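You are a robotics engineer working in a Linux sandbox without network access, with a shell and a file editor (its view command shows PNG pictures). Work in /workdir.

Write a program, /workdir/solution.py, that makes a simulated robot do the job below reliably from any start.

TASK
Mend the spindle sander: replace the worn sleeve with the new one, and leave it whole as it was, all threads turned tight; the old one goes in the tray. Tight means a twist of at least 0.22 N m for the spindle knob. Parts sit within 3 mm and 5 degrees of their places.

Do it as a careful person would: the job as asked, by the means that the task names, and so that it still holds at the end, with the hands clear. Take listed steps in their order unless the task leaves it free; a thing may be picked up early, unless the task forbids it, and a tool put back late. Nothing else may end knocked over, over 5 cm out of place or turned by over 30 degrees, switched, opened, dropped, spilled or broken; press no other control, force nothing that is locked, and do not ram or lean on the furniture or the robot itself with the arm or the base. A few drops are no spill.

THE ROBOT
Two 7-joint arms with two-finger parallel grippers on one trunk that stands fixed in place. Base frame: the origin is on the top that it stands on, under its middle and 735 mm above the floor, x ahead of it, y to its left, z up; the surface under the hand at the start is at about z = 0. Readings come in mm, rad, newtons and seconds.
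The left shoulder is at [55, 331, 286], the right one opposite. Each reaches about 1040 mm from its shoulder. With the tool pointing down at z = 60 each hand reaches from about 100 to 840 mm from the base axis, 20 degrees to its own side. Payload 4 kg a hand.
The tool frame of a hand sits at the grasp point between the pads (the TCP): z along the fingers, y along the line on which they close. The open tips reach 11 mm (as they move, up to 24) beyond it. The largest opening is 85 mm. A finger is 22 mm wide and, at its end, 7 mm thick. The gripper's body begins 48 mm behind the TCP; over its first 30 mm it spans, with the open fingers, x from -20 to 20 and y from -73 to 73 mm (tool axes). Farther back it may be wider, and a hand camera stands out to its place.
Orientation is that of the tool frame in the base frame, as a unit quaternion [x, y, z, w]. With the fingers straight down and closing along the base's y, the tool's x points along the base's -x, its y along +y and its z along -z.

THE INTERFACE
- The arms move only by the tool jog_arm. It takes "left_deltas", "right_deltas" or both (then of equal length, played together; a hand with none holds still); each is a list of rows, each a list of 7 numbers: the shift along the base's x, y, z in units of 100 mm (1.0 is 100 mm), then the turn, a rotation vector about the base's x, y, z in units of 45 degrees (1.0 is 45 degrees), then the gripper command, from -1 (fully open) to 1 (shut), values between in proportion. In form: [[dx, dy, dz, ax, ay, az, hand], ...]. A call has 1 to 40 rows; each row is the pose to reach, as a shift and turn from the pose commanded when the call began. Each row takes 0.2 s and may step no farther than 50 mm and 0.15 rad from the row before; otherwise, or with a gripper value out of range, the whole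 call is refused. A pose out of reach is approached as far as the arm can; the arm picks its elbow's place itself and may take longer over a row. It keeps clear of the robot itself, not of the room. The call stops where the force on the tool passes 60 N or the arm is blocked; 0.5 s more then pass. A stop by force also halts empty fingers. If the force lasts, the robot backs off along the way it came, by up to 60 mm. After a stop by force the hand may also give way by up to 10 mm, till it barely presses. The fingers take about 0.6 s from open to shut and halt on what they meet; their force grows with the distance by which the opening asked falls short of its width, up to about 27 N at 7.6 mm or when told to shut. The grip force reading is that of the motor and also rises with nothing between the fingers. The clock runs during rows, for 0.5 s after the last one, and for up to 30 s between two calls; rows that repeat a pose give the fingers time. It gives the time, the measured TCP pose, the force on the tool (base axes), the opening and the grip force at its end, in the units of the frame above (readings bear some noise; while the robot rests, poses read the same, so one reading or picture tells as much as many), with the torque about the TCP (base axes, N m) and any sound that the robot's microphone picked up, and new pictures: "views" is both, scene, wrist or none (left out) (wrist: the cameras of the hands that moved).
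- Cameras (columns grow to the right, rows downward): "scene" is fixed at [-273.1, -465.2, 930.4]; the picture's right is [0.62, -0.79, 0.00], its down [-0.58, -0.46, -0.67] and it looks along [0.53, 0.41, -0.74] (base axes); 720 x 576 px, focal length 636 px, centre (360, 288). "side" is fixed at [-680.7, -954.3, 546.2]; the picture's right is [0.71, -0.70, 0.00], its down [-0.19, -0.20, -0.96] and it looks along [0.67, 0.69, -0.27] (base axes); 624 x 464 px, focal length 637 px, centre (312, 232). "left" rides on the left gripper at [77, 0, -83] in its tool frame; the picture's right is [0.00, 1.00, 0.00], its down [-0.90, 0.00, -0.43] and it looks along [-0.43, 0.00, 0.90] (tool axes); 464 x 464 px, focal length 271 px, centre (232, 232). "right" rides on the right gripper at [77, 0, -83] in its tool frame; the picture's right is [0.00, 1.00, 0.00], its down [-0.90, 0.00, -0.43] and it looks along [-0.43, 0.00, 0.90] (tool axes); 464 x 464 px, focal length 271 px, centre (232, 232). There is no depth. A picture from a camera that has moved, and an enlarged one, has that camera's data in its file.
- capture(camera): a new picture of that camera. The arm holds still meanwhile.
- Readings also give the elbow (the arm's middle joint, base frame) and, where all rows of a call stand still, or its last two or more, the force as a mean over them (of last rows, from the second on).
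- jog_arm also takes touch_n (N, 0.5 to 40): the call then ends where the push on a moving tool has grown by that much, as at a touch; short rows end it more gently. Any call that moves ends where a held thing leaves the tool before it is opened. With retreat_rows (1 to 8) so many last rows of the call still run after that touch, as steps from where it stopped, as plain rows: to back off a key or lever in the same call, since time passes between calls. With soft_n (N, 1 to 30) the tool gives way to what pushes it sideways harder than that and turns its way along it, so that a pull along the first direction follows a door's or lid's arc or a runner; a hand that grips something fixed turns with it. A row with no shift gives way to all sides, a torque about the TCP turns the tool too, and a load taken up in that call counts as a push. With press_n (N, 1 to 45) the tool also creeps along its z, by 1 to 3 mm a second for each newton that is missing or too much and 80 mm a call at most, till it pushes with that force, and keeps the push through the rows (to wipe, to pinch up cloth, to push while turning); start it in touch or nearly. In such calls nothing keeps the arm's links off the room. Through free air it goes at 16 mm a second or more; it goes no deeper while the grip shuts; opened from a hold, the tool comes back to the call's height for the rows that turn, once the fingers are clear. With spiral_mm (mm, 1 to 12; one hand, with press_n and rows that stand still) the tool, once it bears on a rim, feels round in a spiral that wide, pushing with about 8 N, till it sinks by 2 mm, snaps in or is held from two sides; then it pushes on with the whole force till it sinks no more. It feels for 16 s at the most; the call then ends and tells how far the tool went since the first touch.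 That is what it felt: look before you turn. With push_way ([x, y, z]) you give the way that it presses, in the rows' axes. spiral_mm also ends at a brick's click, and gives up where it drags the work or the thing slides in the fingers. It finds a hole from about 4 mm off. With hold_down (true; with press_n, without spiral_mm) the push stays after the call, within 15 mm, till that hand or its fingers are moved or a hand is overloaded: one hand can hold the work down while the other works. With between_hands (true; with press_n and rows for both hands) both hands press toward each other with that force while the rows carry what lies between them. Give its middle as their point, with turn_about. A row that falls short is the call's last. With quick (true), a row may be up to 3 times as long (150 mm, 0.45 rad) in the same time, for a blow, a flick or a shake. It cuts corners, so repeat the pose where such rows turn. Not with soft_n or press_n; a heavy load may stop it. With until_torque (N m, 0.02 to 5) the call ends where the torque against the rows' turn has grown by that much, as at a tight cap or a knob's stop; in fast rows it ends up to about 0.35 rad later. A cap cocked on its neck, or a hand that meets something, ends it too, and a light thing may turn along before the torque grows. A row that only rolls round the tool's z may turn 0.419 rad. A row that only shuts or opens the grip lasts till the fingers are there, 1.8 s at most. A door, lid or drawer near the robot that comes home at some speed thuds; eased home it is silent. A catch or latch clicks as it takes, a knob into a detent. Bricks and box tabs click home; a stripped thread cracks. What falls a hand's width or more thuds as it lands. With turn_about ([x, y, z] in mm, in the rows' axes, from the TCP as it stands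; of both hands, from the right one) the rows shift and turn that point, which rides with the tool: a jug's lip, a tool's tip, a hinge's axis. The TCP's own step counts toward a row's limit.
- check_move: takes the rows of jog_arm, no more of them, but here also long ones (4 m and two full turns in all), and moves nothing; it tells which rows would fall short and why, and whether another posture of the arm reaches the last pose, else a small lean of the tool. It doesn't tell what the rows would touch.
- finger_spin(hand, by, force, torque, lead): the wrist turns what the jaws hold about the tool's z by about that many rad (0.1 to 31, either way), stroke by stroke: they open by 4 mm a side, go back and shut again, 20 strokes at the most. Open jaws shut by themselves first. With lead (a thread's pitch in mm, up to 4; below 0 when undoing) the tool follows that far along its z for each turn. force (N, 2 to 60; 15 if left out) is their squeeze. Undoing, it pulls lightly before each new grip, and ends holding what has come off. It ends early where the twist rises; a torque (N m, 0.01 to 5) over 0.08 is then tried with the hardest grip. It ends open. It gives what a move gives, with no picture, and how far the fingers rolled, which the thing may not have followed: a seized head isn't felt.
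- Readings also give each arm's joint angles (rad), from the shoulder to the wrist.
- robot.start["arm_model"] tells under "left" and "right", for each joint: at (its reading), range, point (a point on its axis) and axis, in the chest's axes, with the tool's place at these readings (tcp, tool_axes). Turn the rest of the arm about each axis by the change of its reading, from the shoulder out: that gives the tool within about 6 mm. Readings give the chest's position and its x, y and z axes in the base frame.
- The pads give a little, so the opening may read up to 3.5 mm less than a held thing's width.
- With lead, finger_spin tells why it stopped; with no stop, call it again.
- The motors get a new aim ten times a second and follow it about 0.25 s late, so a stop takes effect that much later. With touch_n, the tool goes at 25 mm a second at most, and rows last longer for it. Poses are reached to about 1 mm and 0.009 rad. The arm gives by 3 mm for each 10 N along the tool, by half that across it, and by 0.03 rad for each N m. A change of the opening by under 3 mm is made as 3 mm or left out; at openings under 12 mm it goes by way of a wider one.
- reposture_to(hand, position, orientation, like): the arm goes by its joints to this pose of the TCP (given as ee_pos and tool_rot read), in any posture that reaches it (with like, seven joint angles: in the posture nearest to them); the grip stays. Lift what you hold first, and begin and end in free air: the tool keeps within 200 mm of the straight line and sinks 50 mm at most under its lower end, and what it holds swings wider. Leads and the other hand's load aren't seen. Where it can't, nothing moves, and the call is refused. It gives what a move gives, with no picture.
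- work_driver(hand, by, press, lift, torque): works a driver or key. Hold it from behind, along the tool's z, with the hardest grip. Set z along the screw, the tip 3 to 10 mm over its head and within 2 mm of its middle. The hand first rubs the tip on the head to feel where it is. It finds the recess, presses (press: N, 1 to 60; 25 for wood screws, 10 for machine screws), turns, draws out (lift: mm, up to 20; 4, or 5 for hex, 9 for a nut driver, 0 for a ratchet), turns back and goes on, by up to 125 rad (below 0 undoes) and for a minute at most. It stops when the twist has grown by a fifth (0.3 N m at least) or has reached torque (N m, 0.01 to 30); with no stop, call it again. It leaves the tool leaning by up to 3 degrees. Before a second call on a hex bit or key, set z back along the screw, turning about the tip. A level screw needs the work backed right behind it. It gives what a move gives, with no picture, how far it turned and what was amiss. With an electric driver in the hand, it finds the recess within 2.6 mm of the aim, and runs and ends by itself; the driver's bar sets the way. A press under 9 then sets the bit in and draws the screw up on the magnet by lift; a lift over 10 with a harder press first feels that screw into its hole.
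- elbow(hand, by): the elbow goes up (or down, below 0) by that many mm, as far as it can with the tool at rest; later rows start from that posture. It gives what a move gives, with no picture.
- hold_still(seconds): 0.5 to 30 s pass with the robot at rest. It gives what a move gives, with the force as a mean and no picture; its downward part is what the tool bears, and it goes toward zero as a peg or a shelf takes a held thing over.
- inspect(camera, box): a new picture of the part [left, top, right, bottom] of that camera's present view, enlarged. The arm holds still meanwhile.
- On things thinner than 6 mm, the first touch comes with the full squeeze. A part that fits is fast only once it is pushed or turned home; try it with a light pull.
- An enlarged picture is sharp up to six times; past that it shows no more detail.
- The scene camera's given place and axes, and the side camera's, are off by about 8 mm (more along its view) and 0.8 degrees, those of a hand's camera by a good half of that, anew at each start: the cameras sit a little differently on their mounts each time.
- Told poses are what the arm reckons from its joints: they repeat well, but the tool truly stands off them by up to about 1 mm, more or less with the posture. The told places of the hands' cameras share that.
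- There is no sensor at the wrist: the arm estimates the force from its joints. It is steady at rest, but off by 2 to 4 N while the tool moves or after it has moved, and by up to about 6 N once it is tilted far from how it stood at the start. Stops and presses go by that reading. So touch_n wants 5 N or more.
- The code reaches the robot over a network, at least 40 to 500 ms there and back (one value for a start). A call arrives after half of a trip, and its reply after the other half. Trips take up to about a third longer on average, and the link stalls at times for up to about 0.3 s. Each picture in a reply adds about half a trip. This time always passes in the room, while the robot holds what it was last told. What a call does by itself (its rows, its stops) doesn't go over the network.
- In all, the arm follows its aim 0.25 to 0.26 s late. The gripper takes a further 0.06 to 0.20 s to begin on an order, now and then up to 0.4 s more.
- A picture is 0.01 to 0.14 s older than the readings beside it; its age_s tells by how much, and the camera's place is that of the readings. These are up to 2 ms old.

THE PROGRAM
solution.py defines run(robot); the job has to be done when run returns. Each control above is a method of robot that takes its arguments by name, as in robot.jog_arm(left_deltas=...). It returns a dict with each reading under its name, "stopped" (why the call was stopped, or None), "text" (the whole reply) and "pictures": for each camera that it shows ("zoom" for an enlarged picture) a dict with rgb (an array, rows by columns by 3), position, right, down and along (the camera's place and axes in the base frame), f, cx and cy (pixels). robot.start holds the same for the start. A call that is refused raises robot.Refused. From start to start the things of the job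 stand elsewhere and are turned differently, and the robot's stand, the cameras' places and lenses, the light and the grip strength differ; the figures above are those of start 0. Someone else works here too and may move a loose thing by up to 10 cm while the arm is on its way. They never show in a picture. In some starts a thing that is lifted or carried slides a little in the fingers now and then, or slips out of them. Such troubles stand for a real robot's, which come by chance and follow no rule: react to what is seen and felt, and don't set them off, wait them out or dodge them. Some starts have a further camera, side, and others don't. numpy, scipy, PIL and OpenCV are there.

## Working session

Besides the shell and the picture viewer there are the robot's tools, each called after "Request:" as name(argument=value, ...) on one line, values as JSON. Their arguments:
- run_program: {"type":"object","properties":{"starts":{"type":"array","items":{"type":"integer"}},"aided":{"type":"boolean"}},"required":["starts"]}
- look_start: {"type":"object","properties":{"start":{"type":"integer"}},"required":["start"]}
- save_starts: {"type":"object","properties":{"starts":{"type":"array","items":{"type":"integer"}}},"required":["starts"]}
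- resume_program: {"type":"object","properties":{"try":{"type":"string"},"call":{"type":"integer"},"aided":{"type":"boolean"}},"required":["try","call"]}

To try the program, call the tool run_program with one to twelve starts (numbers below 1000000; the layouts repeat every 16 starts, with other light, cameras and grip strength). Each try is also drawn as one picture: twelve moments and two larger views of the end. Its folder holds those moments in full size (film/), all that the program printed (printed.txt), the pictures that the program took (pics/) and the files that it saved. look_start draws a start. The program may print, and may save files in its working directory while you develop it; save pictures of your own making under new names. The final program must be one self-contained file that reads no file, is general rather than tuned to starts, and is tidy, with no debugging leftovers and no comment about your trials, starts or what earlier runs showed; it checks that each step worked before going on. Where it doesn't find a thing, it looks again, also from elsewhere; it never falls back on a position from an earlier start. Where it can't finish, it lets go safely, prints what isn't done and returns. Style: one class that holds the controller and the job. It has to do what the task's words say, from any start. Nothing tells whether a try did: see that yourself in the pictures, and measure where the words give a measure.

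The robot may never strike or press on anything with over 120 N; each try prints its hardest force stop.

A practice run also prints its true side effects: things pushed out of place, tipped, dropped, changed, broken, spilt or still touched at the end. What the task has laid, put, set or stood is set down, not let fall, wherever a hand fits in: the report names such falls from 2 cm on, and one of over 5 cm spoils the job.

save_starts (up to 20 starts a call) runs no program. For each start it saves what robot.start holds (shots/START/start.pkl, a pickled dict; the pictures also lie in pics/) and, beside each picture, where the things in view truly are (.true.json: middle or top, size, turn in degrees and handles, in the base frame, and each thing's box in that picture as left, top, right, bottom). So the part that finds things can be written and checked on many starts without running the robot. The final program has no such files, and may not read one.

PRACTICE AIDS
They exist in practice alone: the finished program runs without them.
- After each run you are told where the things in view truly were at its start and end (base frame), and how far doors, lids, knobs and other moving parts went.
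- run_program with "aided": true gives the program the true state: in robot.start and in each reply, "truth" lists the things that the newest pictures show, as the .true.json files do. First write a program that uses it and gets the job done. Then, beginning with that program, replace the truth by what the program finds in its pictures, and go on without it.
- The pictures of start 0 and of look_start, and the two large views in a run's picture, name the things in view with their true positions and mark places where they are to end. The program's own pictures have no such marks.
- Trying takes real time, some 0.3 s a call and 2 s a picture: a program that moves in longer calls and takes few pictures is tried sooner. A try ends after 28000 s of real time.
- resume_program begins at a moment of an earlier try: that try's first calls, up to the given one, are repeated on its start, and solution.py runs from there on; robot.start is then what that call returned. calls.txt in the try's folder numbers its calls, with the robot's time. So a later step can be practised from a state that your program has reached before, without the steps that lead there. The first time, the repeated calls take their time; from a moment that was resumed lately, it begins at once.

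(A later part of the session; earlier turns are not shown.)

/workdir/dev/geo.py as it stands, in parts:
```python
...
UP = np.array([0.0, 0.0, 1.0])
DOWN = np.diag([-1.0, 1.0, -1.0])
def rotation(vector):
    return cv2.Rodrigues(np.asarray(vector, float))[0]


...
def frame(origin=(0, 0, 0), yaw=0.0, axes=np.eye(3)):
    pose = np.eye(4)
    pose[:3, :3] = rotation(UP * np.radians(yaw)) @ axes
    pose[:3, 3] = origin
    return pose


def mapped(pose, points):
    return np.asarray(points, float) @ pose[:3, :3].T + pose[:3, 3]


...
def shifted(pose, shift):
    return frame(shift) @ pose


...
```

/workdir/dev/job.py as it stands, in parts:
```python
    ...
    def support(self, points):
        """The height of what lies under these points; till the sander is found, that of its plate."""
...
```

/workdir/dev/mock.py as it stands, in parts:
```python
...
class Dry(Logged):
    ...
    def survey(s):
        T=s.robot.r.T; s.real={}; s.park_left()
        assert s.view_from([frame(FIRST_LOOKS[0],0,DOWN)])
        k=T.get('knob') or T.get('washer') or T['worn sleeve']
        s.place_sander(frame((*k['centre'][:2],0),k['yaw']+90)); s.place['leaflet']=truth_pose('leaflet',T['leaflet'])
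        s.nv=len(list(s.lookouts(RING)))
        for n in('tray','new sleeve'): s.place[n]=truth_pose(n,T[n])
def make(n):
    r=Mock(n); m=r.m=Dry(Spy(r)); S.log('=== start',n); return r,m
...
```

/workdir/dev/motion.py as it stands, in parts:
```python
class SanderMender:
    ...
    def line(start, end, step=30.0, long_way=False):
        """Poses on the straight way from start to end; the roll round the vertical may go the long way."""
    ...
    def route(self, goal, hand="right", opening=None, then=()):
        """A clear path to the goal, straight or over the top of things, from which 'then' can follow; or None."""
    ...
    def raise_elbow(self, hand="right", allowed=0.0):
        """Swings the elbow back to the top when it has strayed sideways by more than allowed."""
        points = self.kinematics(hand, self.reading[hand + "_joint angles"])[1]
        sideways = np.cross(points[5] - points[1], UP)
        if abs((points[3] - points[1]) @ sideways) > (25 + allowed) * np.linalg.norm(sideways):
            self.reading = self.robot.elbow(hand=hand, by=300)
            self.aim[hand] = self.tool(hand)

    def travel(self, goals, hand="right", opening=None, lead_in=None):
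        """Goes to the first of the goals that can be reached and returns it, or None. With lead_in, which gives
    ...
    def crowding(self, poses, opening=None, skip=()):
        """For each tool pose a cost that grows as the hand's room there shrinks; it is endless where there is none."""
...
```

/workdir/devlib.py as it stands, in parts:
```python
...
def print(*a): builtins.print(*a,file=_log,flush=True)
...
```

```bash
cd /tmp/mock; awk '/#### case 6 knob/{c++} c==1' log.txt | grep -v "^ short\|jog2 \|jog3 " | cut -c1-110 | head -24; awk '/#### case 6 new/{c++} c==1' log.txt | grep -v "^ short\|jog2 \|jog3 " | cut -c1-110 | head -24
```

```text
#### case 6 knob [-25.1 -70.8  32. ] 54.500000000000014
TAKE knob
  245 jog23 t=595 p=[150.8  62.4 116.9] y=-92 l=0 F=[0 0 0] w=58.0 el=[  96 -142  661] q7=0.3 
  247 jog13 t=599 p=[150.8  62.4  56.9] y=-92 l=0 F=[0 0 0] w=58.0 el=[107 -97 633] q7=0.3 
STAND_UP knob
  250 jog24 t=608 p=[127.7 170.5  81.9] y=178 l=0 F=[0 0 0] w=39 el=[ 30 -48 596] q7=-1.2 
 goal [23] of 58
  252 jog11 t=611 p=[127.7 170.5  56.9] y=178 l=0 F=[0 0 0] w=39 el=[ 32 -35 585] q7=-1.2 
  254 jog6 t=614 p=[127.7 170.5 121.8] y=178 l=0 F=[0 0 0] w=58.0 el=[ 29 -67 613] q7=-1.2 
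  255 jog33 t=622 p=[ 97.3 171.7 111.9] y=-2 l=27 F=[0 0 0] w=58.0 el=[ 22 -49 597] q7=1.0 
 goal [1] of 16
  257 jog13 t=626 p=[124.4 170.6  58.5] y=-2 l=27 F=[0 0 0] w=58.0 el=[ 28 -24 573] q7=0.9 
STAND_UP knob
  260 jog40 t=638 p=[257.6 468.7 213.5] y=-108 l=27 F=[0 0 0] w=39 el=[133  32 488] q7=-0.0 
  261 jog10 t=640 p=[258.6 480.9  50.7] y=-108 l=28 F=[0 0 0] w=39 el=[133  59 428] q7=-0.0 
  263 jog10 t=644 p=[258.6 480.8  25.7] y=-108 l=28 F=[0 0 0] w=39 el=[134  63 416] q7=-0.0 
  265 jog5 t=647 p=[258.6 480.8  75.8] y=-108 l=28 F=[0 0 0] w=58.0 el=[132  55 440] q7=-0.0 
 goal [] of 0
  268 jog13 t=653 p=[258.8 480.5  26.4] y=-103 l=27 F=[0 0 0] w=58.0 el=[147  61 415] q7=0.1 
STAND_UP knob
  273 jog11 t=660 p=[229.1 484.1  26.3] y=-103 l=27 F=[0 0 0] w=39 el=[127  63 419] q7=0.1 
  275 jog5 t=663 p=[229.1 484.1  75.7] y=-103 l=27 F=[0 0 0] w=58.0 el=[126  55 443] q7=0.0 
 goal [] of 0
  276 jog4 t=665 p=[231.6 456.8  79.9] y=-87 l=27 F=[0 0 0] w=58.0 el=[170  32 470] q7=0.4 
#### case 6 new sleeve [ -61.1 -147.9    0. ] 90.0
TAKE new sleeve
  708 jog13 t=1354 p=[150.4 -32.4  79.7] y=-30 l=27 F=[0 0 0] w=60.0 el=[ 220 -196  651] q7=2.5 
 goal [1] of 5
  710 jog12 t=1359 p=[126.9 -18.8  26.2] y=-30 l=27 F=[0 0 0] w=60.0 el=[ 272 -161  607] q7=2.7 
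STAND_UP new sleeve
  713 jog40 t=1370 p=[218.6 498.2  51.2] y=-90 l=27 F=[0 0 0] w=41 el=[123  68 406] q7=0.4 
  714 jog1 t=1371 p=[218.6 498.3  51.2] y=-90 l=27 F=[0 0 0] w=41 el=[123  68 406] q7=0.4 
 goal [1] of 43
  716 jog11 t=1374 p=[218.6 498.2  26.2] y=-90 l=27 F=[0 0 0] w=41 el=[124  72 393] q7=0.4 
  718 jog6 t=1378 p=[218.6 498.2  92.4] y=-90 l=27 F=[0 0 0] w=60.0 el=[123  63 422] q7=0.4 
  719 jog6 t=1380 p=[218.5 462.2  74.4] y=-90 l=36 F=[0 0 0] w=60.0 el=[131  29 493] q7=0.7 
  721 jog13 t=1384 p=[218.6 497.5  25.9] y=-90 l=36 F=[0 0 0] w=60.0 el=[131  57 433] q7=0.7 
STAND_UP new sleeve
  724 jog25 t=1393 p=[101.9 531.4  85.5] y=120 l=54 F=[0 0 0] w=41 el=[143  58 427] q7=-1.5 
  726 jog10 t=1396 p=[101.9 531.5  60.5] y=120 l=54 F=[0 0 0] w=41 el=[146  62 412] q7=-1.4 
  728 jog6 t=1399 p=[101.9 531.5 124.2] y=120 l=54 F=[0 0 0] w=60.0 el=[137  50 450] q7=-1.5 
  729 jog28 t=1406 p=[122.5 495.7 103.2] y=-60 l=45 F=[0 0 0] w=60.0 el=[175  32 466] q7=1.4 
  731 jog12 t=1410 p=[101.3 532.4  60.8] y=-60 l=45 F=[0 0 0] w=60.0 el=[157  61 408] q7=1.3 
STAND_UP new sleeve
  734 jog7 t=1415 p=[187.  506.1  85.8] y=-90 l=45 F=[0 0 0] w=41 el=[123  36 484] q7=1.0 
  736 jog11 t=1418 p=[187.  506.1  60.8] y=-90 l=45 F=[0 0 0] w=41 el=[132  42 469] q7=1.0 
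  738 jog6 t=1422 p=[187.  506.1 124.2] y=-90 l=45 F=[0 0 0] w=60.0 el=[108  28 502] q7=0.9 
 goal [1] of 14
```

```bash
cd /workdir/dev; cat > m4.py <<'E'
from mock import *
import copy
for n in (0,12):
    r,m=make(n); m.survey(); del m.place['guard']; m.fitted.discard('guard'); m.travel([frame((200,40,260),-97,DOWN)]); m.raise_elbow(); m.opening['right']=60
    print('layout',n,m.place['sander'][:2,3],' columns: fingers point to azimuth 0,30,..330; U/D camera up/down; x crowded, . no route')
    for uv in ((-60,60),(45,75),(-60,-60),(45,-75),(-105,150),(-60,200),(165,120),(165,0),(0,-150),(0,140),(170,220)):
        p=mapped(m.place['sander'],(*uv,0)); p[2]=m.support(p[None])[0]+35; out=[]
        for lean in (45,30):
          for up in (1,-1):
            row=''
            for az in range(0,360,30):
                T=frame(p,az+180*(up<0),rotation((0,-up*np.radians(lean),0))@DOWN)
                cam=(T@m.mount)[2,3]>p[2]+83*np.cos(np.radians(lean))
                if m.crowding([T],60)[0]==np.inf: row+='x'; continue
                stop=shifted(T,-60*T[:3,2])
                row+='.' if m.route(stop,'right',60,m.line(stop,T)+m.line(T,shifted(T,110*UP))) is None else 'UD'[not cam]
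            out.append(row)
        print(f'{str(uv):12}',*out)
E
timeout 550 python3 m4.py
```

```text
layout 0 [186.  32.]  columns: fingers point to azimuth 0,30,..330; U/D camera up/down; x crowded, . no route
(-60, 60)    xxxxxxxx...D xxxxxxxx.... DxxxxxxxD..D .xxxxxxxU..U
(45, 75)     xxxxx......x xxxxx......x xxxxxx.DDDDx xxxxxx.U..Ux
(-60, -60)   xxxxxxxxxxxx xxxxxxxxxxxx xxxxxxxxxxxx xxxxxxxxxxxx
(45, -75)    xxxxxxxxxxxx xxxxxxxxxxxx xxxxxx.xxxxx xxxxUx.xxxxx
(-105, 150)  x.xxxxxxxxxx x...xUUUxxxx xDD..DDxxxxx x..UUUUxxxxx
(-60, 200)   xxxxxDDxxxxx xxxxxUUxxxxx xxxxxDDDxxxx xxxxxUUUxxxx
(165, 120)   xxx.xxxxxxDx U.U.xxxxxxU. DDDDxxxxxDDD UUUUxxxxxUUU
(165, 0)     xxxxxxxxx.xx xxxxxxxxxUU. xDxxxxxxxDDx U..xxxxxxUUU
(0, -150)    xxxxxxxxxxxx xxxxxxxxxx.x xxxxxxxDxxxx xxxxxxxU..U.
(0, 140)     xxxxxxxxxxxx xxxxxxxxxxxx xxxxxxxxDDxx xxU.xxxxUUxx
(170, 220)   DDxxxxxxxxx. U.xxxxxxxxx. DDxxxxxxxxxD UUxxxxxxxxxU
layout 12 [186. 132.]  columns: fingers point to azimuth 0,30,..330; U/D camera up/down; x crowded, . no route
(-60, 60)    ..xxxxxxxxxx ..xxxxxxxxxx .xxxxxxx.xxx .xxxxxxx.xxx
(45, 75)     xxxxx..xxxxx xxxxx..xxxxx xxxxxx.....x xxxxxx.....x
(-60, -60)   xxxxxxxxxxxx xxxxxxxxxxxx xxxxxxxxxxxx xxxxxxxxxxxx
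(45, -75)    xxxxxxxxxxxx xxxxxxxxxxxx xxxxxxxxxxxx xxxxxxxxxxxx
(-105, 150)  xxxxxxxxxxxx xxxxxxxxxxxx xxxxxxxxxxxx xxxxxxxxxxxx
(-60, 200)   xxxxxDxxxxxx xxxxxUxxxxxx xxxxxD.xxxxx xxxxxxxxxxxx
(165, 120)   xxx.xxxxxxxx ..U.xxxxxxx. DDDDxxxxxxxD UUUUxxxxxxxU
(165, 0)     xxxxxxxxxxxx x.xxxxxxxxU. xDxxxxxxxDDx UUxxxxxxxUUU
(0, -150)    xxxxxxxxxxxx xxxxxxxxxxxx xxxxxxxxxxxx xxxxxxxxxxxx
(0, 140)     xxxxxxxxxxxx xxxxxxxxxxxx xxxxxxxxxxxx xxU.xxxxxxxx
(170, 220)   .Dxxxxxxxxxx .Uxxxxxxxxxx DDxxxxxxxxxx UUxxxxxxxxxx
```

```bash
cd /workdir; ls; ls dev; wc -l dev/*.py solution.py; cat dev/b.sh
```

```text
dev
devlib.py
e1.py
e10.py
e11.py
e12.py
e13.py
e2.py
e3.py
e4.py
e5.py
e6.py
e7.py
e8.py
e9.py
kin.py
mk.sh
mont.py
pics
runs
shots
solution.py
start0
summ.py
t1.py
t2.py
b.sh
cal.pkl
cal0.npy
cal2.pkl
cols.pkl
consts.py
d1.py
d2.py
ed.py
ev.py
geo.py
geo_old.py
job.py
m1.py
m2.py
m3.py
m4.py
mock.py
motion.py
old
r1.py
r2.py
r3.py
r4.py
r5.py
r6.py
r7.py
r8.py
rec.py
rp.py
shapes.py
shapes_old.py
spy.py
tri.py
truthdev.py
v1.py
v2.py
v3.py
v4.py
vision.py
    17 dev/consts.py
     7 dev/d1.py
     9 dev/d2.py
     9 dev/ed.py
    13 dev/ev.py
   186 dev/geo.py
   149 dev/geo_old.py
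   430 dev/job.py
    49 dev/m1.py
    28 dev/m2.py
    29 dev/m3.py
    18 dev/m4.py
    81 dev/mock.py
   270 dev/motion.py
    19 dev/r1.py
    30 dev/r2.py
    31 dev/r3.py
    11 dev/r4.py
    15 dev/r5.py
    13 dev/r6.py
    12 dev/r7.py
    21 dev/r8.py
    13 dev/rec.py
    20 dev/rp.py
    80 dev/shapes.py
    58 dev/shapes_old.py
    75 dev/spy.py
    20 dev/tri.py
   104 dev/truthdev.py
    67 dev/v1.py
    15 dev/v2.py
    41 dev/v3.py
    33 dev/v4.py
   275 dev/vision.py
  1333 solution.py
  3581 total
cd /workdir/dev; cat geo.py shapes.py consts.py motion.py vision.py job.py $( [ "$1" = final ] || echo spy.py $1 ) > ../solution.py
```

```bash
cd /workdir; cat dev/geo.py dev/shapes.py dev/consts.py
```

```text
import contextlib
import itertools

import cv2
import numpy as np
from scipy.spatial.transform import Rotation

UP = np.array([0.0, 0.0, 1.0])
DOWN = np.diag([-1.0, 1.0, -1.0])


def rotation(vector):
    return cv2.Rodrigues(np.asarray(vector, float))[0]


def turn_between(a, b):
    """The rotation vector that takes the orientation of pose a to that of pose b."""
    return Rotation.from_matrix(b[:3, :3] @ a[:3, :3].T).as_rotvec()


def frame(origin=(0, 0, 0), yaw=0.0, axes=np.eye(3)):
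    pose = np.eye(4)
    pose[:3, :3] = rotation(UP * np.radians(yaw)) @ axes
    pose[:3, 3] = origin
    return pose


def mapped(pose, points):
    return np.asarray(points, float) @ pose[:3, :3].T + pose[:3, 3]


def local(pose, points):
    return (np.asarray(points, float) - pose[:3, 3]) @ pose[:3, :3]


def shifted(pose, shift):
    return frame(shift) @ pose


def turned(pose, vector, pivot):
    return frame(pivot, axes=rotation(vector)) @ frame(-np.asarray(pivot, float)) @ pose


def heading(pose):
    return np.degrees(np.arctan2(pose[1, 0], pose[0, 0]))


def tilt(pose):
    return np.degrees(np.arccos(np.clip(pose[2, 2], -1, 1)))


def circle(radius, corners=40, lobe=0.0, centre=(0, 0), arc=(0, 360)):
    angle = np.radians(np.linspace(*arc, corners, endpoint=arc[1] - arc[0] < 360))
    return np.c_[np.cos(angle), np.sin(angle)] * (radius + lobe * np.cos(5 * angle))[:, None] + centre


def rectangle(x0, x1, y0, y1):
    return np.array([[x0, y0], [x1, y0], [x1, y1], [x0, y1]], float)


def block(x0, x1, y0, y1, z0, z1):
    """A solid is (round, pose, half sizes): a box, or a cylinder along its z."""
    low, high = np.array([x0, y0, z0], float), np.array([x1, y1, z1], float)
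    return False, frame((low + high) / 2), np.abs(high - low) / 2


def rod(radius, start, end):
    start, end = np.array(start, float), np.array(end, float)
    length = np.linalg.norm(end - start)
    z = (end - start) / length
    x = np.cross(z, np.eye(3)[np.argmin(np.abs(z))])
    x /= np.linalg.norm(x)
    return True, frame((start + end) / 2, axes=np.c_[x, np.cross(z, x), z]), np.array([radius, radius, length / 2])


def post(radius, z0, z1, x=0.0, y=0.0):
    return rod(radius, (x, y, z0), (x, y, z1))


def placed(pose, solids):
    return [(is_round, pose @ own, half) for is_round, own, half in solids]


def distance(solid, points):
    is_round, pose, half = solid
    p = np.abs(local(pose, points))
    gap = np.stack([np.hypot(p[..., 0], p[..., 1]), p[..., 2]], -1) - half[1:] if is_round else p - half
    return np.linalg.norm(np.maximum(gap, 0), axis=-1) + np.minimum(gap.max(-1), 0)


def hidden(solids, points, eye, grow=0.0):
    """Which of the points lie behind any of the solids, seen from the eye."""
    is_round, poses, half = (np.array(part) for part in zip(*solids))
    half = half[:, None] + grow
    start = (eye - poses[:, None, :3, 3]) @ poses[:, :3, :3]
    ray = (points - eye) @ poses[:, :3, :3] + 1e-9
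    a, b = (-half - start) / ray, (half - start) / ray
    enter, leave = np.minimum(a, b).max(-1), np.maximum(a, b).min(-1)
    square = (ray[..., :2] ** 2).sum(-1)
    middle = -(ray * start)[..., :2].sum(-1) / square
    root = np.sqrt(np.maximum(middle ** 2 - ((start[..., :2] ** 2).sum(-1) - half[..., 0] ** 2) / square, 0))
    root[~is_round] = np.inf
    enter, leave = np.maximum(enter, middle - root), np.minimum(leave, middle + root)
    return ((enter < leave) & (enter < 0.98) & (leave > 0)).any(0)


def skin(solids, step):
    """Points that cover the surface of the solids."""
    points = []
    for is_round, pose, half in solids:
        grid = np.stack(np.meshgrid(*[np.linspace(-1, 1, int(2 * h / step) + 2) for h in half]), -1).reshape(-1, 3)
        grid = grid[np.abs(grid).max(1) > 0.999]
        if is_round:
            grid[:, :2] *= (np.abs(grid[:, :2]).max(1) / (np.hypot(*grid[:, :2].T) + 1e-9))[:, None]
        points.append(mapped(pose, grid * half))
    return np.vstack(points)


def edges(outline, z0, z1, step=3.0, hole=False):
    """Samples on the edges of an upright prism; a row is point, tangent and the normals of the two faces."""
    corner = np.c_[outline, np.zeros(len(outline))]
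    side = np.roll(corner, -1, 0) - corner
    length = np.linalg.norm(side, axis=1)
    along = side / length[:, None]
    normal = np.cross(along, UP) * (-1 if hole else 1)
    rows = []
    for i in range(len(corner)):
        count = max(1, round(length[i] / step))
        for share in (np.arange(count) + 0.5) / count:
            point = corner[i] + share * side[i]
            rows.append([point + UP * z1, along[i], UP, normal[i]])
            rows.append([point + UP * z0, along[i], -UP, normal[i]])
        count = 0 if hole else int((z1 - z0) / step)
        for share in (np.arange(count) + 0.5) / max(count, 1):
            rows.append([corner[i] + UP * (z0 + share * (z1 - z0)), UP, normal[i - 1], normal[i]])
    return np.array(rows)


def carried(pose, rows):
    """Edge samples, moved by the pose."""
    rows = rows @ pose[:3, :3].T
    rows[:, 0] += pose[:3, 3]
    return rows


def lattice(*ranges):
    return np.stack(np.meshgrid(*ranges, indexing="ij"), -1).reshape(-1, len(ranges)).astype(float)


def project(view, camera, points):
    p = local(camera, points)
    return p[..., :2] / np.maximum(p[..., 2:], 1.0) * view["f"] + view["centre"]


def in_picture(view, pixels):
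    return ((pixels > 4) & (pixels < np.array(view["image"].shape[1::-1]) - 5)).all(-1)


def trace(view, camera, rows):
    """Where the edge samples lie in the picture, and there the directions along the edge and out of the thing."""
    pixels = project(view, camera, rows[:, 0])
    along = project(view, camera, rows[:, 0] + 0.1 * rows[:, 1]) - pixels
    along /= np.linalg.norm(along, axis=1, keepdims=True) + 1e-9
    across = along[:, ::-1] * (-1, 1)
    outward = project(view, camera, rows[:, 0] + 0.1 * (rows[:, 2] + rows[:, 3])) - pixels
    return pixels, along, across * np.copysign(1, (outward * across).sum(1, keepdims=True))


def sample(image, pixels):
    flat = pixels.reshape(-1, 2).astype(np.float32)
    count = len(flat)
    grid = np.resize(flat, (count // 500 + 1, 500, 2))
    values = cv2.remap(image, grid, None, cv2.INTER_LINEAR, borderMode=cv2.BORDER_REPLICATE)
    return values.reshape(-1, *image.shape[2:])[:count].reshape(*pixels.shape[:-1], *image.shape[2:])


def nearest_edges(view, pixels, along, across, reach):
    """The picture's best edge within reach across each pixel, and whether there is one."""
    steps = np.arange(-reach - 1, reach + 1.1, 0.5)
    line = pixels[:, None] + steps[:, None] * across[:, None]
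    profile = sum(sample(view["image"], line + side * along[:, None]) for side in (-1, 0, 1)) / 3
    slope, steps = np.linalg.norm(profile[:, 2:] - profile[:, :-2], axis=-1), steps[1:-1]
    best = np.argmax((slope * np.exp(-0.5 * (steps / reach) ** 2))[:, 1:-1], axis=1) + 1
    before, peak, after = (slope[np.arange(len(best)), best + side] for side in (-1, 0, 1))
    offset = steps[best] + np.clip(0.25 * (before - after) / np.minimum(before - 2 * peak + after, -1e-6), -0.5, 0.5)
    return pixels + across * offset[:, None], (peak > FAINT_EDGE) & (peak >= np.maximum(before, after))


def ring(radius, bore, height):
    return {"solids": [post(radius, 0, height)], "radius": radius, "height": height, "size": max(2 * radius, height), "period": 0,
            "edges": np.vstack([edges(circle(radius), 0, height), edges(circle(bore, 24), 0, height, hole=True)])}


def hand_solids(opening):
    """The gripper in its tool frame; the first seven solids are those that its camera can see."""
    half, tip = opening / 2, tip_reach(opening)
    fingers = [block(-x, x, side * (half + y0), side * (half + y1), tip - z0, tip - z1) for side in (-1, 1)
               for x, y0, y1, z0, z1 in ((11, 0, 7, 38, 0), (11, 7, 13, 38, 5), (19, 1, 33, 66, 38))]
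    return fingers + [block(-19, 19, -72, 72, -98, -48), post(39, -200, -92), block(-56, -30, -19, 19, -116, -74),
                      block(58, 98, -14, 14, -122, -76), block(36, 84, -46, 46, -162, -136)]


def tip_reach(opening):
    return 24 - 57 * (1 - np.sqrt(1 - ((opening / 2 - 6) / 57) ** 2))


# Each thing has its own frame, with z up from its foot. The sander's is on the bench under the spindle,
# with x toward the guard's pins. "grip" is the TCP's height over the foot and the width between the pads.
PLATE, PLATE_TOP, DRUM_TOP, SPINDLE_TOP, PIN_TOP, PINS, TRAY_FLOOR = 104.5, 32.0, 112.0, 144.0, 52.0, 64.0, 6.0
BENCH = (-228.0, 256.0, -620.0, 520.0)
PITCH = 1.5
BOARD = frame((-96, 0, 0), axes=rotation((0, -np.radians(59), 0)))
ROOF = np.vstack([[[6.2, -25], [6.2, 25]], circle(20, 6, centre=(-70, 5), arc=(90, 180)), circle(20, 6, centre=(-70, -5), arc=(180, 270))])
THINGS = {
    "sander": {
        "solids": [block(-PLATE, PLATE, -PLATE, PLATE, 0, PLATE_TOP), block(*BENCH, -60, 0), post(18.5, PLATE_TOP, DRUM_TOP),
                   post(6, DRUM_TOP, SPINDLE_TOP), post(26, PLATE_TOP, 36), block(PINS - 3, PINS + 3, -15, 15, 0, PIN_TOP),
                   block(BENCH[1], 600, -2000, 2000, -60, 2000)],
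        "edges": edges(rectangle(-PLATE, PLATE, -PLATE, PLATE), PLATE_TOP - 1, PLATE_TOP, 5)[::2]},
    "guard": {
        "solids": [block(-66, 6, -25, 25, 134, 137), block(-5, 5, -25, 25, 28, 134), block(-26, 26, -25, 25, 0, 28),
                   post(25, 134, 137, x=-65)],
        "edges": np.vstack([edges(ROOF, 134, 137), edges(rectangle(-5, 5, -25, 25), 28, 134, 5),
                            edges(rectangle(-26, 26, -25, 25), 0, 28, 5)]),
        "grip": (118, 50), "seat": (PINS, 0, PLATE_TOP), "entry": PIN_TOP, "radius": 36, "height": 137, "size": 137, "period": 360},
    "knob": {
        "solids": [post(20, 14, 26), post(11, 0, 14)],
        "edges": np.vstack([edges(circle(17.75, 60, lobe=2.9), 14.3, 25.7), edges(circle(11, 24), 0, 14)]),
        "grip": (31, 39), "seat": (0, 0, 134), "entry": SPINDLE_TOP - 1, "radius": 20, "height": 26, "size": 40, "period": 72},
    "collar": {**ring(12.8, 6.6, 14.2), "grip": (25.3, 26), "seat": (0, 0, 120), "entry": SPINDLE_TOP},
    "washer": {**ring(23, 6.6, 8.3), "grip": (22.7, 46), "seat": (0, 0, 112), "entry": SPINDLE_TOP},
    "worn sleeve": {**ring(21.2, 19, 74.2), "grip": (69, 41), "seat": (0, 0, 36), "entry": DRUM_TOP - 2},
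    "new sleeve": {**ring(21.2, 19, 74.2), "grip": (69, 41), "seat": (0, 0, 36), "entry": DRUM_TOP - 2},
    "tray": {
        "solids": [block(-75, 75, -60, 60, 0, TRAY_FLOOR), block(-75, -69, -60, 60, 0, 35), block(69, 75, -60, 60, 0, 35),
                   block(-75, 75, -60, -54, 0, 35), block(-75, 75, 54, 60, 0, 35)],
        "edges": np.vstack([edges(rectangle(-75, 75, -60, 60), 0, 35, 6),
                            edges(rectangle(-69, 69, -54, 54), TRAY_FLOOR, 35, 6, hole=True)]),
        "height": 35, "size": 150, "period": 180},
    "leaflet": {
        "solids": placed(BOARD, [block(0, 309, -210, 210, -12, 0)]) + [block(-10, 96, -210, 210, 0, 130)],
        "edges": carried(BOARD, edges(rectangle(0, 309, -210, 210), -1, 0, 10)[::2]),
        "height": 265, "size": 420, "period": 360},
}
WHOLE = {"solids": THINGS["sander"]["solids"] + placed(frame(THINGS["guard"]["seat"]), THINGS["guard"]["solids"]) + [post(23, 36, 160)],
         "edges": np.vstack([THINGS["sander"]["edges"], carried(frame(THINGS["guard"]["seat"]), THINGS["guard"]["edges"])])}

# A colour is a range of log(red / green), log(blue / green) and log(green).
STEEL = ((-0.08, -0.22, -1.1), (0.11, 0.05, 0.2))
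YELLOW = ((0.08, -4.0, -1.6), (0.45, -0.56, 0.2))
COLOURS = {"guard": YELLOW, "collar": YELLOW, "washer": STEEL, "leaflet": STEEL,
           "knob": ((-0.1, -0.25, -5.0), (0.14, 0.1, -0.95)), "new sleeve": ((0.45, -0.9, -4.0), (4.0, 0.15, 0.2)),
           "worn sleeve": ((0.04, -0.4, -1.5), (0.17, -0.17, -0.5)), "tray": ((0.05, -0.45, -0.7), (0.17, -0.2, 0.2))}
COLOUR_FRINGE = np.array([0.06, 0.08, 0.25], np.float32)
FAINT_EDGE, CLEAR_EDGE = 0.018, 0.1

# How a thing can come to rest: turns about its own z, then about its y, in degrees. The first is upright.
RESTS = {"guard": [(0, 0), (0, -64.5), (0, 90), (0, 100.4), (90, 90), (-90, 90), (0, 180)],
         "knob": [(0, 0), (0, 180), (18, 54.5), (54, 54.5), (18, 90), (54, 90)],
         "collar": [(0, 0), (0, 90)], "worn sleeve": [(0, 0), (0, 90)], "new sleeve": [(0, 0), (0, 90)]}
STAND = [post(54, 0, 50, x=10), post(45, 50, 100, x=10), block(-125, 72, -30, 30, 88, 122),
         rod(22, (-15, 0, 115), (-175, 0, 900)), post(52, 0, 200, 60, 330), post(52, 0, 200, 60, -330)]
# Where else the pads may take a thing: the width, the heading of the line on which they close (None for any), the points.
SITES = {"guard": [(50, 90, [(0, 0, 55), (0, 0, 85)]), (10, 0, [(0, y, z) for y in (-10, 10) for z in (55, 80)])],
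         "knob": [(39, None, [(0, 0, 19)])], "collar": [(26, None, [(0, 0, 7)])], "washer": [(46, None, [(0, 0, 6.5)])],
         "worn sleeve": [(41, None, [(0, 0, 37)])], "new sleeve": [(41, None, [(0, 0, 17), (0, 0, 57)])]}
SHOULDER = np.array([60.0, -330.0, 286.0])
WRIST, STRETCH = 310.0, (278.0, 715.0)
JOINT_MARGIN = np.array([0.2, 0.2, 0.2, 0.09, 0.2, 0.1, 0.25])
LINK_RADIUS = 48.0
MARGIN, ROOMY = 12.0, 25.0
ROW_TURN, ROW_JOINT, ROLL_RATE = 0.13, 0.16, 0.2
PLAY = 19.0
TIGHT = 0.45
OFFSETS = [(0, 0), (0, 0), (2, 0), (-2, 0), (0, 2), (0, -2)]
TOUCH = 7.0
SEEN, GLIMPSED = 0.5, 0.4
UPRIGHT, STEEPEST = 8.0, 56.0
CROSSING = (220.0, 20.0, 240.0)
MOUNT_SPREAD = (9, 9, 0, 0, 0, 3, 5, 5, 5, 0.5, 0.5, 0.5)
FIRST_LOOKS = [(260, 50, 400), (260, 160, 420), (260, -60, 430), (200, 50, 440), (260, 50, 400)]
RING = [((20, 40, 300), -90), ((-20, -110, 330), -150), ((-10, 0, 290), -180), ((0, 0, 300), -255), ((10, 120, 340), -150), ((60, 0, 300), 0)]
WIDE_RING = [((60, 250, 280), -60), ((-20, 230, 300), -180), ((110, -20, 300), -250), ((100, -60, 330), 60), ((-60, -130, 330), -270)]
```

```bash
cd /workdir; cat dev/motion.py
```

```text
class SanderMender:
    """Changes the sanding sleeve with the right hand, guided by that hand's camera.

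    A step that goes amiss but can be tried again raises InterruptedError; one that can't, RuntimeError.
    """

    def __init__(self, robot):
        self.robot = robot
        self.reading = robot.start
        self.aim = {hand: self.tool(hand) for hand in ("left", "right")}
        self.opening = {hand: 85.0 for hand in self.aim}
        camera = robot.start["pictures"]["right"]
        axes = np.c_[camera["right"], camera["down"], camera["along"]]
        self.mount = np.linalg.inv(self.tool()) @ frame(camera["position"], axes=Rotation.from_matrix(axes).as_matrix())
        self.place = {}
        self.fitted = {"guard", "knob", "collar", "washer", "worn sleeve"}
        self.held = self.in_hand = self.sighted = self.span = None
        self.last_seen = {}

    # ------------------------------------------------------------------ the arms

    def tool(self, hand="right"):
        return frame(self.reading[hand + "_ee_pos"], axes=Rotation.from_quat(self.reading[hand + "_tool_rot"]).as_matrix())

    def kinematics(self, hand, angles):
        """The tool's pose, and each joint's point and axis, at these joint angles."""
        model = self.robot.start["arm_model"][hand]
        chain = frame(self.robot.start["chest position"], axes=np.transpose(self.robot.start["chest axes"]))
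        points, axes = [], []
        for point, axis, change in zip(np.array(model["point"]), np.array(model["axis"]), np.subtract(angles, model["at"])):
            points.append(mapped(chain, point))
            axes.append(chain[:3, :3] @ axis)
            link = np.eye(4)
            link[:3, :3] = rotation(axis * change)
            link[:3, 3] = point - link[:3, :3] @ point
            chain = chain @ link
        return chain @ frame(model["tcp"], axes=np.transpose(model["tool_axes"])), np.array(points), np.array(axes)

    def follow(self, hand, path):
        """The joint angles and joint points that the arm will take along the path; None if it can't."""
        low, high = np.transpose(self.robot.start["arm_model"][hand]["range"])
        angles = np.array(self.reading[hand + "_joint angles"], float)
        low, high = np.minimum(low + JOINT_MARGIN, angles - 0.02), np.maximum(high - JOINT_MARGIN, angles + 0.02)
        pose, points, axes = self.kinematics(hand, angles)
        postures, joints = [], []
        for goal in path:
            for _ in range(4):
                miss = np.r_[(goal[:3, 3] - pose[:3, 3]) / 1000, turn_between(pose, goal)]
                if np.abs(miss).max() < 0.002:
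                    break
                jacobian = np.hstack([np.cross(axes, pose[:3, 3] - points) / 1000, axes]).T
                angles = angles + jacobian.T @ np.linalg.solve(jacobian @ jacobian.T + 1e-5 * np.eye(6), miss)
                pose, points, axes = self.kinematics(hand, angles)
            else:
                return None
            if np.any(angles < low) or np.any(angles > high):
                return None
            postures.append(angles)
            joints.append(points)
        return np.array(postures), np.array(joints)

    def obstacles(self, hand="right", skip=()):
        other = "left" if hand == "right" else "right"
        points = self.kinematics(other, self.reading[other + "_joint angles"])[1]
        solids = STAND + [rod(60, points[a], points[b]) for a, b in ((0, 1), (1, 3), (3, 5), (5, 6))]
        solids += placed(self.tool(other), [block(-60, 100, -75, 75, -170, 24)])
        for name, pose in self.place.items():
            if name not in skip:
                solids += placed(pose, THINGS[name]["solids"])
        return solids

    def hand_points(self, opening=None, load=True):
        if opening is None:
            opening = self.span + 2 if self.held else self.reading["right_width"]
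        solids = hand_solids(opening)
        if self.held and load:
            solids += placed(self.in_hand, THINGS[self.held]["solids"])
        return skin(solids, 16)

    @staticmethod
    def gaps(points, solids):
        """For each set of points its least distance from the solids, up to ROOMY."""
        gap = np.full(len(points), ROOMY)
        middle = points.mean(1)
        spread = np.linalg.norm(points - middle[:, None], axis=-1).max(1)
        for solid in solids:
            near = distance(solid, middle) - spread < gap
            if near.any():
                gap[near] = np.minimum(gap[near], distance(solid, points[near]).min(1))
        return gap

    def arm_gap(self, joints, solids):
        share = np.linspace(0, 1, 8)[:, None, None]
        links = [joints[:, a] + share * (joints[:, b] - joints[:, a]) for a, b in ((2, 3), (3, 5), (5, 6))]
        points = np.concatenate(links).reshape(-1, 3)
        return min(distance(solid, points).min() for solid in solids) - LINK_RADIUS

    @staticmethod
    def line(start, end, step=30.0, long_way=False):
        """Poses on the straight way from start to end; the roll round the vertical may go the long way."""
        swings, yaws = [], []
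        for pose in (start, end):
            axis = np.cross(UP, -pose[:3, 2])
            swings.append(axis / np.sinc(np.arccos(np.clip(-pose[2, 2], -1, 1)) / np.pi))
            yaws.append(heading(rotation(-swings[-1]) @ pose[:3, :3] @ DOWN))
        roll = (yaws[1] - yaws[0] + 180) % 360 - 180
        roll -= np.copysign(360, roll) * long_way
        shift, swing = end[:3, 3] - start[:3, 3], swings[1] - swings[0]
        count = int(max(np.linalg.norm(shift) / step, np.hypot(np.linalg.norm(swing), np.radians(roll)) / ROW_TURN)) + 1
        return [frame(start[:3, 3] + shift * s, axes=rotation(swings[0] + swing * s) @ rotation(UP * np.radians(yaws[0] + roll * s)) @ DOWN)
                for s in np.arange(1, count + 1) / count]

    def rows(self, path, hand):
        """As many of the poses as one call can take, as its rows."""
        aim, grip = self.aim[hand], float(np.clip(1 - 2 * self.opening[hand] / 85, -1, 1))
        rows, last, before = [], np.zeros(3), aim
        for pose in path[:40]:
            turn = turn_between(aim, pose)
            turn = min(turn, turn * (1 - 2 * np.pi / max(np.linalg.norm(turn), 1e-6)), key=lambda t: np.linalg.norm(t - last))
            if rows and np.linalg.norm(turn - last) > np.linalg.norm(turn_between(before, pose)) + 0.01:
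                break
            rows.append([*((pose[:3, 3] - aim[:3, 3]) / 100).tolist(), *(turn / (np.pi / 4)).tolist(), grip])
            last, before = turn, pose
        return rows

    def play(self, path, hand="right", bound=False, **options):
        """Moves along the path and tells whether it was stopped. Bound is a hand that bears on something."""
        while path:
            rows = self.rows(path, hand)
            self.reading = self.robot.jog_arm(**{hand + "_deltas": rows}, **options)
            stopped = self.reading["stopped"] or "out of reach" in self.reading["text"]
            self.aim[hand] = path[len(rows) - 1] if bound and not stopped else self.tool(hand)
            path = [] if stopped else path[len(rows):]
        if self.held and (self.reading["right_width"] < self.span / 2 or "left the tool" in self.reading["text"]):
            name, self.held = self.held, None
            self.last_seen[name] = (self.tool() @ self.in_hand)[:3, 3]
            raise InterruptedError(f"the {name} left the fingers")
        return bool(stopped)

    def set_opening(self, opening, bound=False):
        self.opening["right"] = opening
        self.play([self.aim["right"]] * 2, bound=bound)

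    def route(self, goal, hand="right", opening=None, then=()):
        """A clear path to the goal, straight or over the top of things, from which 'then' can follow; or None."""
        start, solids, points = self.aim[hand], self.obstacles(hand), self.hand_points(opening)
        step = 25.0 if self.held else 38.0

        def gap(path):
            return self.gaps(np.array([mapped(pose, points) for pose in path]), solids).min()

        def over_the_top(foot, vias, long_way):
            for height in max(foot[2, 3], goal[2, 3]) + np.array([0, 15, 35, 60, 90, 130, 180, 240, 300]):
                tops = [shifted(pose, UP * (height - pose[2, 3])) for pose in [foot] + vias + [goal]]
                rise, sink = self.line(foot, tops[0], step / 2), self.line(tops[-1], goal, step / 2)
                if gap(rise) < tight or gap(sink) < 3:
                    break
                cross = self.line(tops[0], tops[1], step, long_way) + (self.line(tops[1], tops[2], step) if vias else [])
                if gap(cross) >= min(MARGIN, max(gap([goal]) - 1, MARGIN / 2)):
                    rise, sink = rise[::-2][::-1] + rise[-1:], cross[-1:] + sink[::-2][::-1]
                    yield rise * bool(height > foot[2, 3] + 2) + cross + sink * bool(height > goal[2, 3] + 2)
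                    break

        def ways():
            for long_way in (False, True):
                straight = self.line(start, goal, step, long_way)
                if gap(straight) >= ROOMY * 0.8:
                    yield straight
                for vias in ([], [frame(CROSSING, -100, DOWN)]):
                    yield from over_the_top(start, vias, long_way)
            if hemmed_in:
                for shift in np.vstack([circle(35, 8), circle(70, 8)]):
                    aside = self.line(start, shifted(start, (*shift, 8)), 12)
                    if gap(aside) > tight:
                        yield from (aside + path for path in over_the_top(aside[-1], [], False))

        tight = min(gap([start]) - 1, 3)
        column = self.line(start, shifted(start, UP * max(CROSSING[2] - start[2, 3], 1)), step / 2)
        hemmed_in = gap(column) < tight or self.follow(hand, column) is None
        for path in ways():
            track = self.follow(hand, path + list(then))
            if track is None or self.arm_gap(track[1], solids) < min(5, self.arm_gap(track[1][:1], solids) - 1):
                continue
            paced = []
            moves = np.abs(np.diff(track[0], axis=0, prepend=[self.reading[hand + "_joint angles"]])).max(1)
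            for before, pose, move in zip([start] + path, path, moves):
                length = np.linalg.norm(pose[:3, 3] - before[:3, 3]) + 1e-3
                paced += self.line(before, pose, length * ROW_JOINT / move) if move > ROW_JOINT else [pose]
            return paced
        return None

    def raise_elbow(self, hand="right", allowed=0.0):
        """Swings the elbow back to the top when it has strayed sideways by more than allowed."""
        points = self.kinematics(hand, self.reading[hand + "_joint angles"])[1]
        sideways = np.cross(points[5] - points[1], UP)
        if abs((points[3] - points[1]) @ sideways) > (25 + allowed) * np.linalg.norm(sideways):
            self.reading = self.robot.elbow(hand=hand, by=300)
            self.aim[hand] = self.tool(hand)

    def travel(self, goals, hand="right", opening=None, lead_in=None):
        """Goes to the first of the goals that can be reached and returns it, or None. With lead_in, which gives
        for a goal the shift to the pose before it, the hand stops there and has a way in and up again."""
        if hand == "right":
            self.raise_elbow(allowed=90)
        for goal in goals[:60]:
            stop, then = goal, []
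            if lead_in:
                stop = shifted(goal, lead_in(goal))
                then = self.line(stop, goal) + self.line(goal, shifted(goal, 110 * UP))
            path = self.route(stop, hand, opening, then)
            if path is None:
                continue
            if opening is not None:
                self.opening[hand] = opening
            if self.play(path + path[-1:], hand):
                raise InterruptedError("the arm was stopped on its way")
            return goal
        return None

    def nudge(self, goal):
        self.play(self.line(self.aim["right"], goal, 15) + [goal])

    def rise(self, height):
        aim = self.aim["right"]
        self.play(self.line(aim, shifted(aim, UP * height), 12))

    def withdraw(self, height):
        """Takes the hand up, straight or back along its fingers, as far as that way is clear."""
        aim, points, solids = self.aim["right"], self.hand_points(), self.obstacles()
        paths = []
        for way in (UP, -aim[:3, 2]):
            path = self.line(aim, shifted(aim, way * height / max(way[2], 0.7)), 12)
            gaps = self.gaps(np.array([mapped(pose, points) for pose in [aim] + path]), solids)
            paths.append(path[:int(np.cumprod(gaps[1:] > min(gaps[0] - 2, 2)).sum())])
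        self.play(max(paths, key=lambda path: path[-1][2, 3] // 10 if path else -np.inf))

    def sink(self, goal, careful=(), way=UP, touch=TOUCH):
        """Feels its way in to the goal, slowly near the careful heights. Tells whether it touched."""
        left, path = (self.aim["right"] - goal)[:3, 3] @ way, []
        while left > 0:
            left = max(left - (2 if any(-5 < goal[2, 3] + left - mark < 9 for mark in careful) else 5), 0)
            path.append(shifted(goal, way * left))
        return self.play(path or [goal], touch_n=touch)

    def crowding(self, poses, opening=None, skip=()):
        """For each tool pose a cost that grows as the hand's room there shrinks; it is endless where there is none."""
        points, solids, poses = self.hand_points(opening, load=False), self.obstacles(skip=skip), np.array(poses)
        stretch = np.linalg.norm(poses[:, :3, 3] - WRIST * poses[:, :3, 2] - SHOULDER, axis=1)
        clouds = points @ poses[:, :3, :3].transpose(0, 2, 1) + poses[:, None, :3, 3]
        fits = (stretch > STRETCH[0]) & (stretch < STRETCH[1]) & (self.gaps(clouds + 3 * UP, solids) > 2.5)
        near, far = ([self.gaps(clouds[fits] + height * UP, solids) for height in heights] for heights in ((10, 20), (45, 70, 95, 120)))
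        costs = np.where(fits, np.maximum(STRETCH[0] + 30 - stretch, 0), np.inf)
        costs[fits] += 2 * (2 * ROOMY - np.sum(near, 0)) + 60 * (np.min(far, 0) < 6)
        return costs

    def ranked(self, options, opening=None, skip=()):
        """The tool poses of (cost, pose) options at which the hand has room, the best first."""
        if not options:
            return []
        costs, poses = zip(*options)
        costs = costs + self.crowding(poses, opening, skip) + [self.roll_cost(pose) for pose in poses]
        return [poses[i] for i in np.argsort(costs) if costs[i] < np.inf]

    @staticmethod
    def roll_cost(pose):
        """Rolls near the middle of the wrist's range are the cheapest."""
        off = abs((heading(pose[:3, :3] @ DOWN) + 97 + 180) % 360 - 180)
        return off / 12 + max(off - 140, 0) / 2
```

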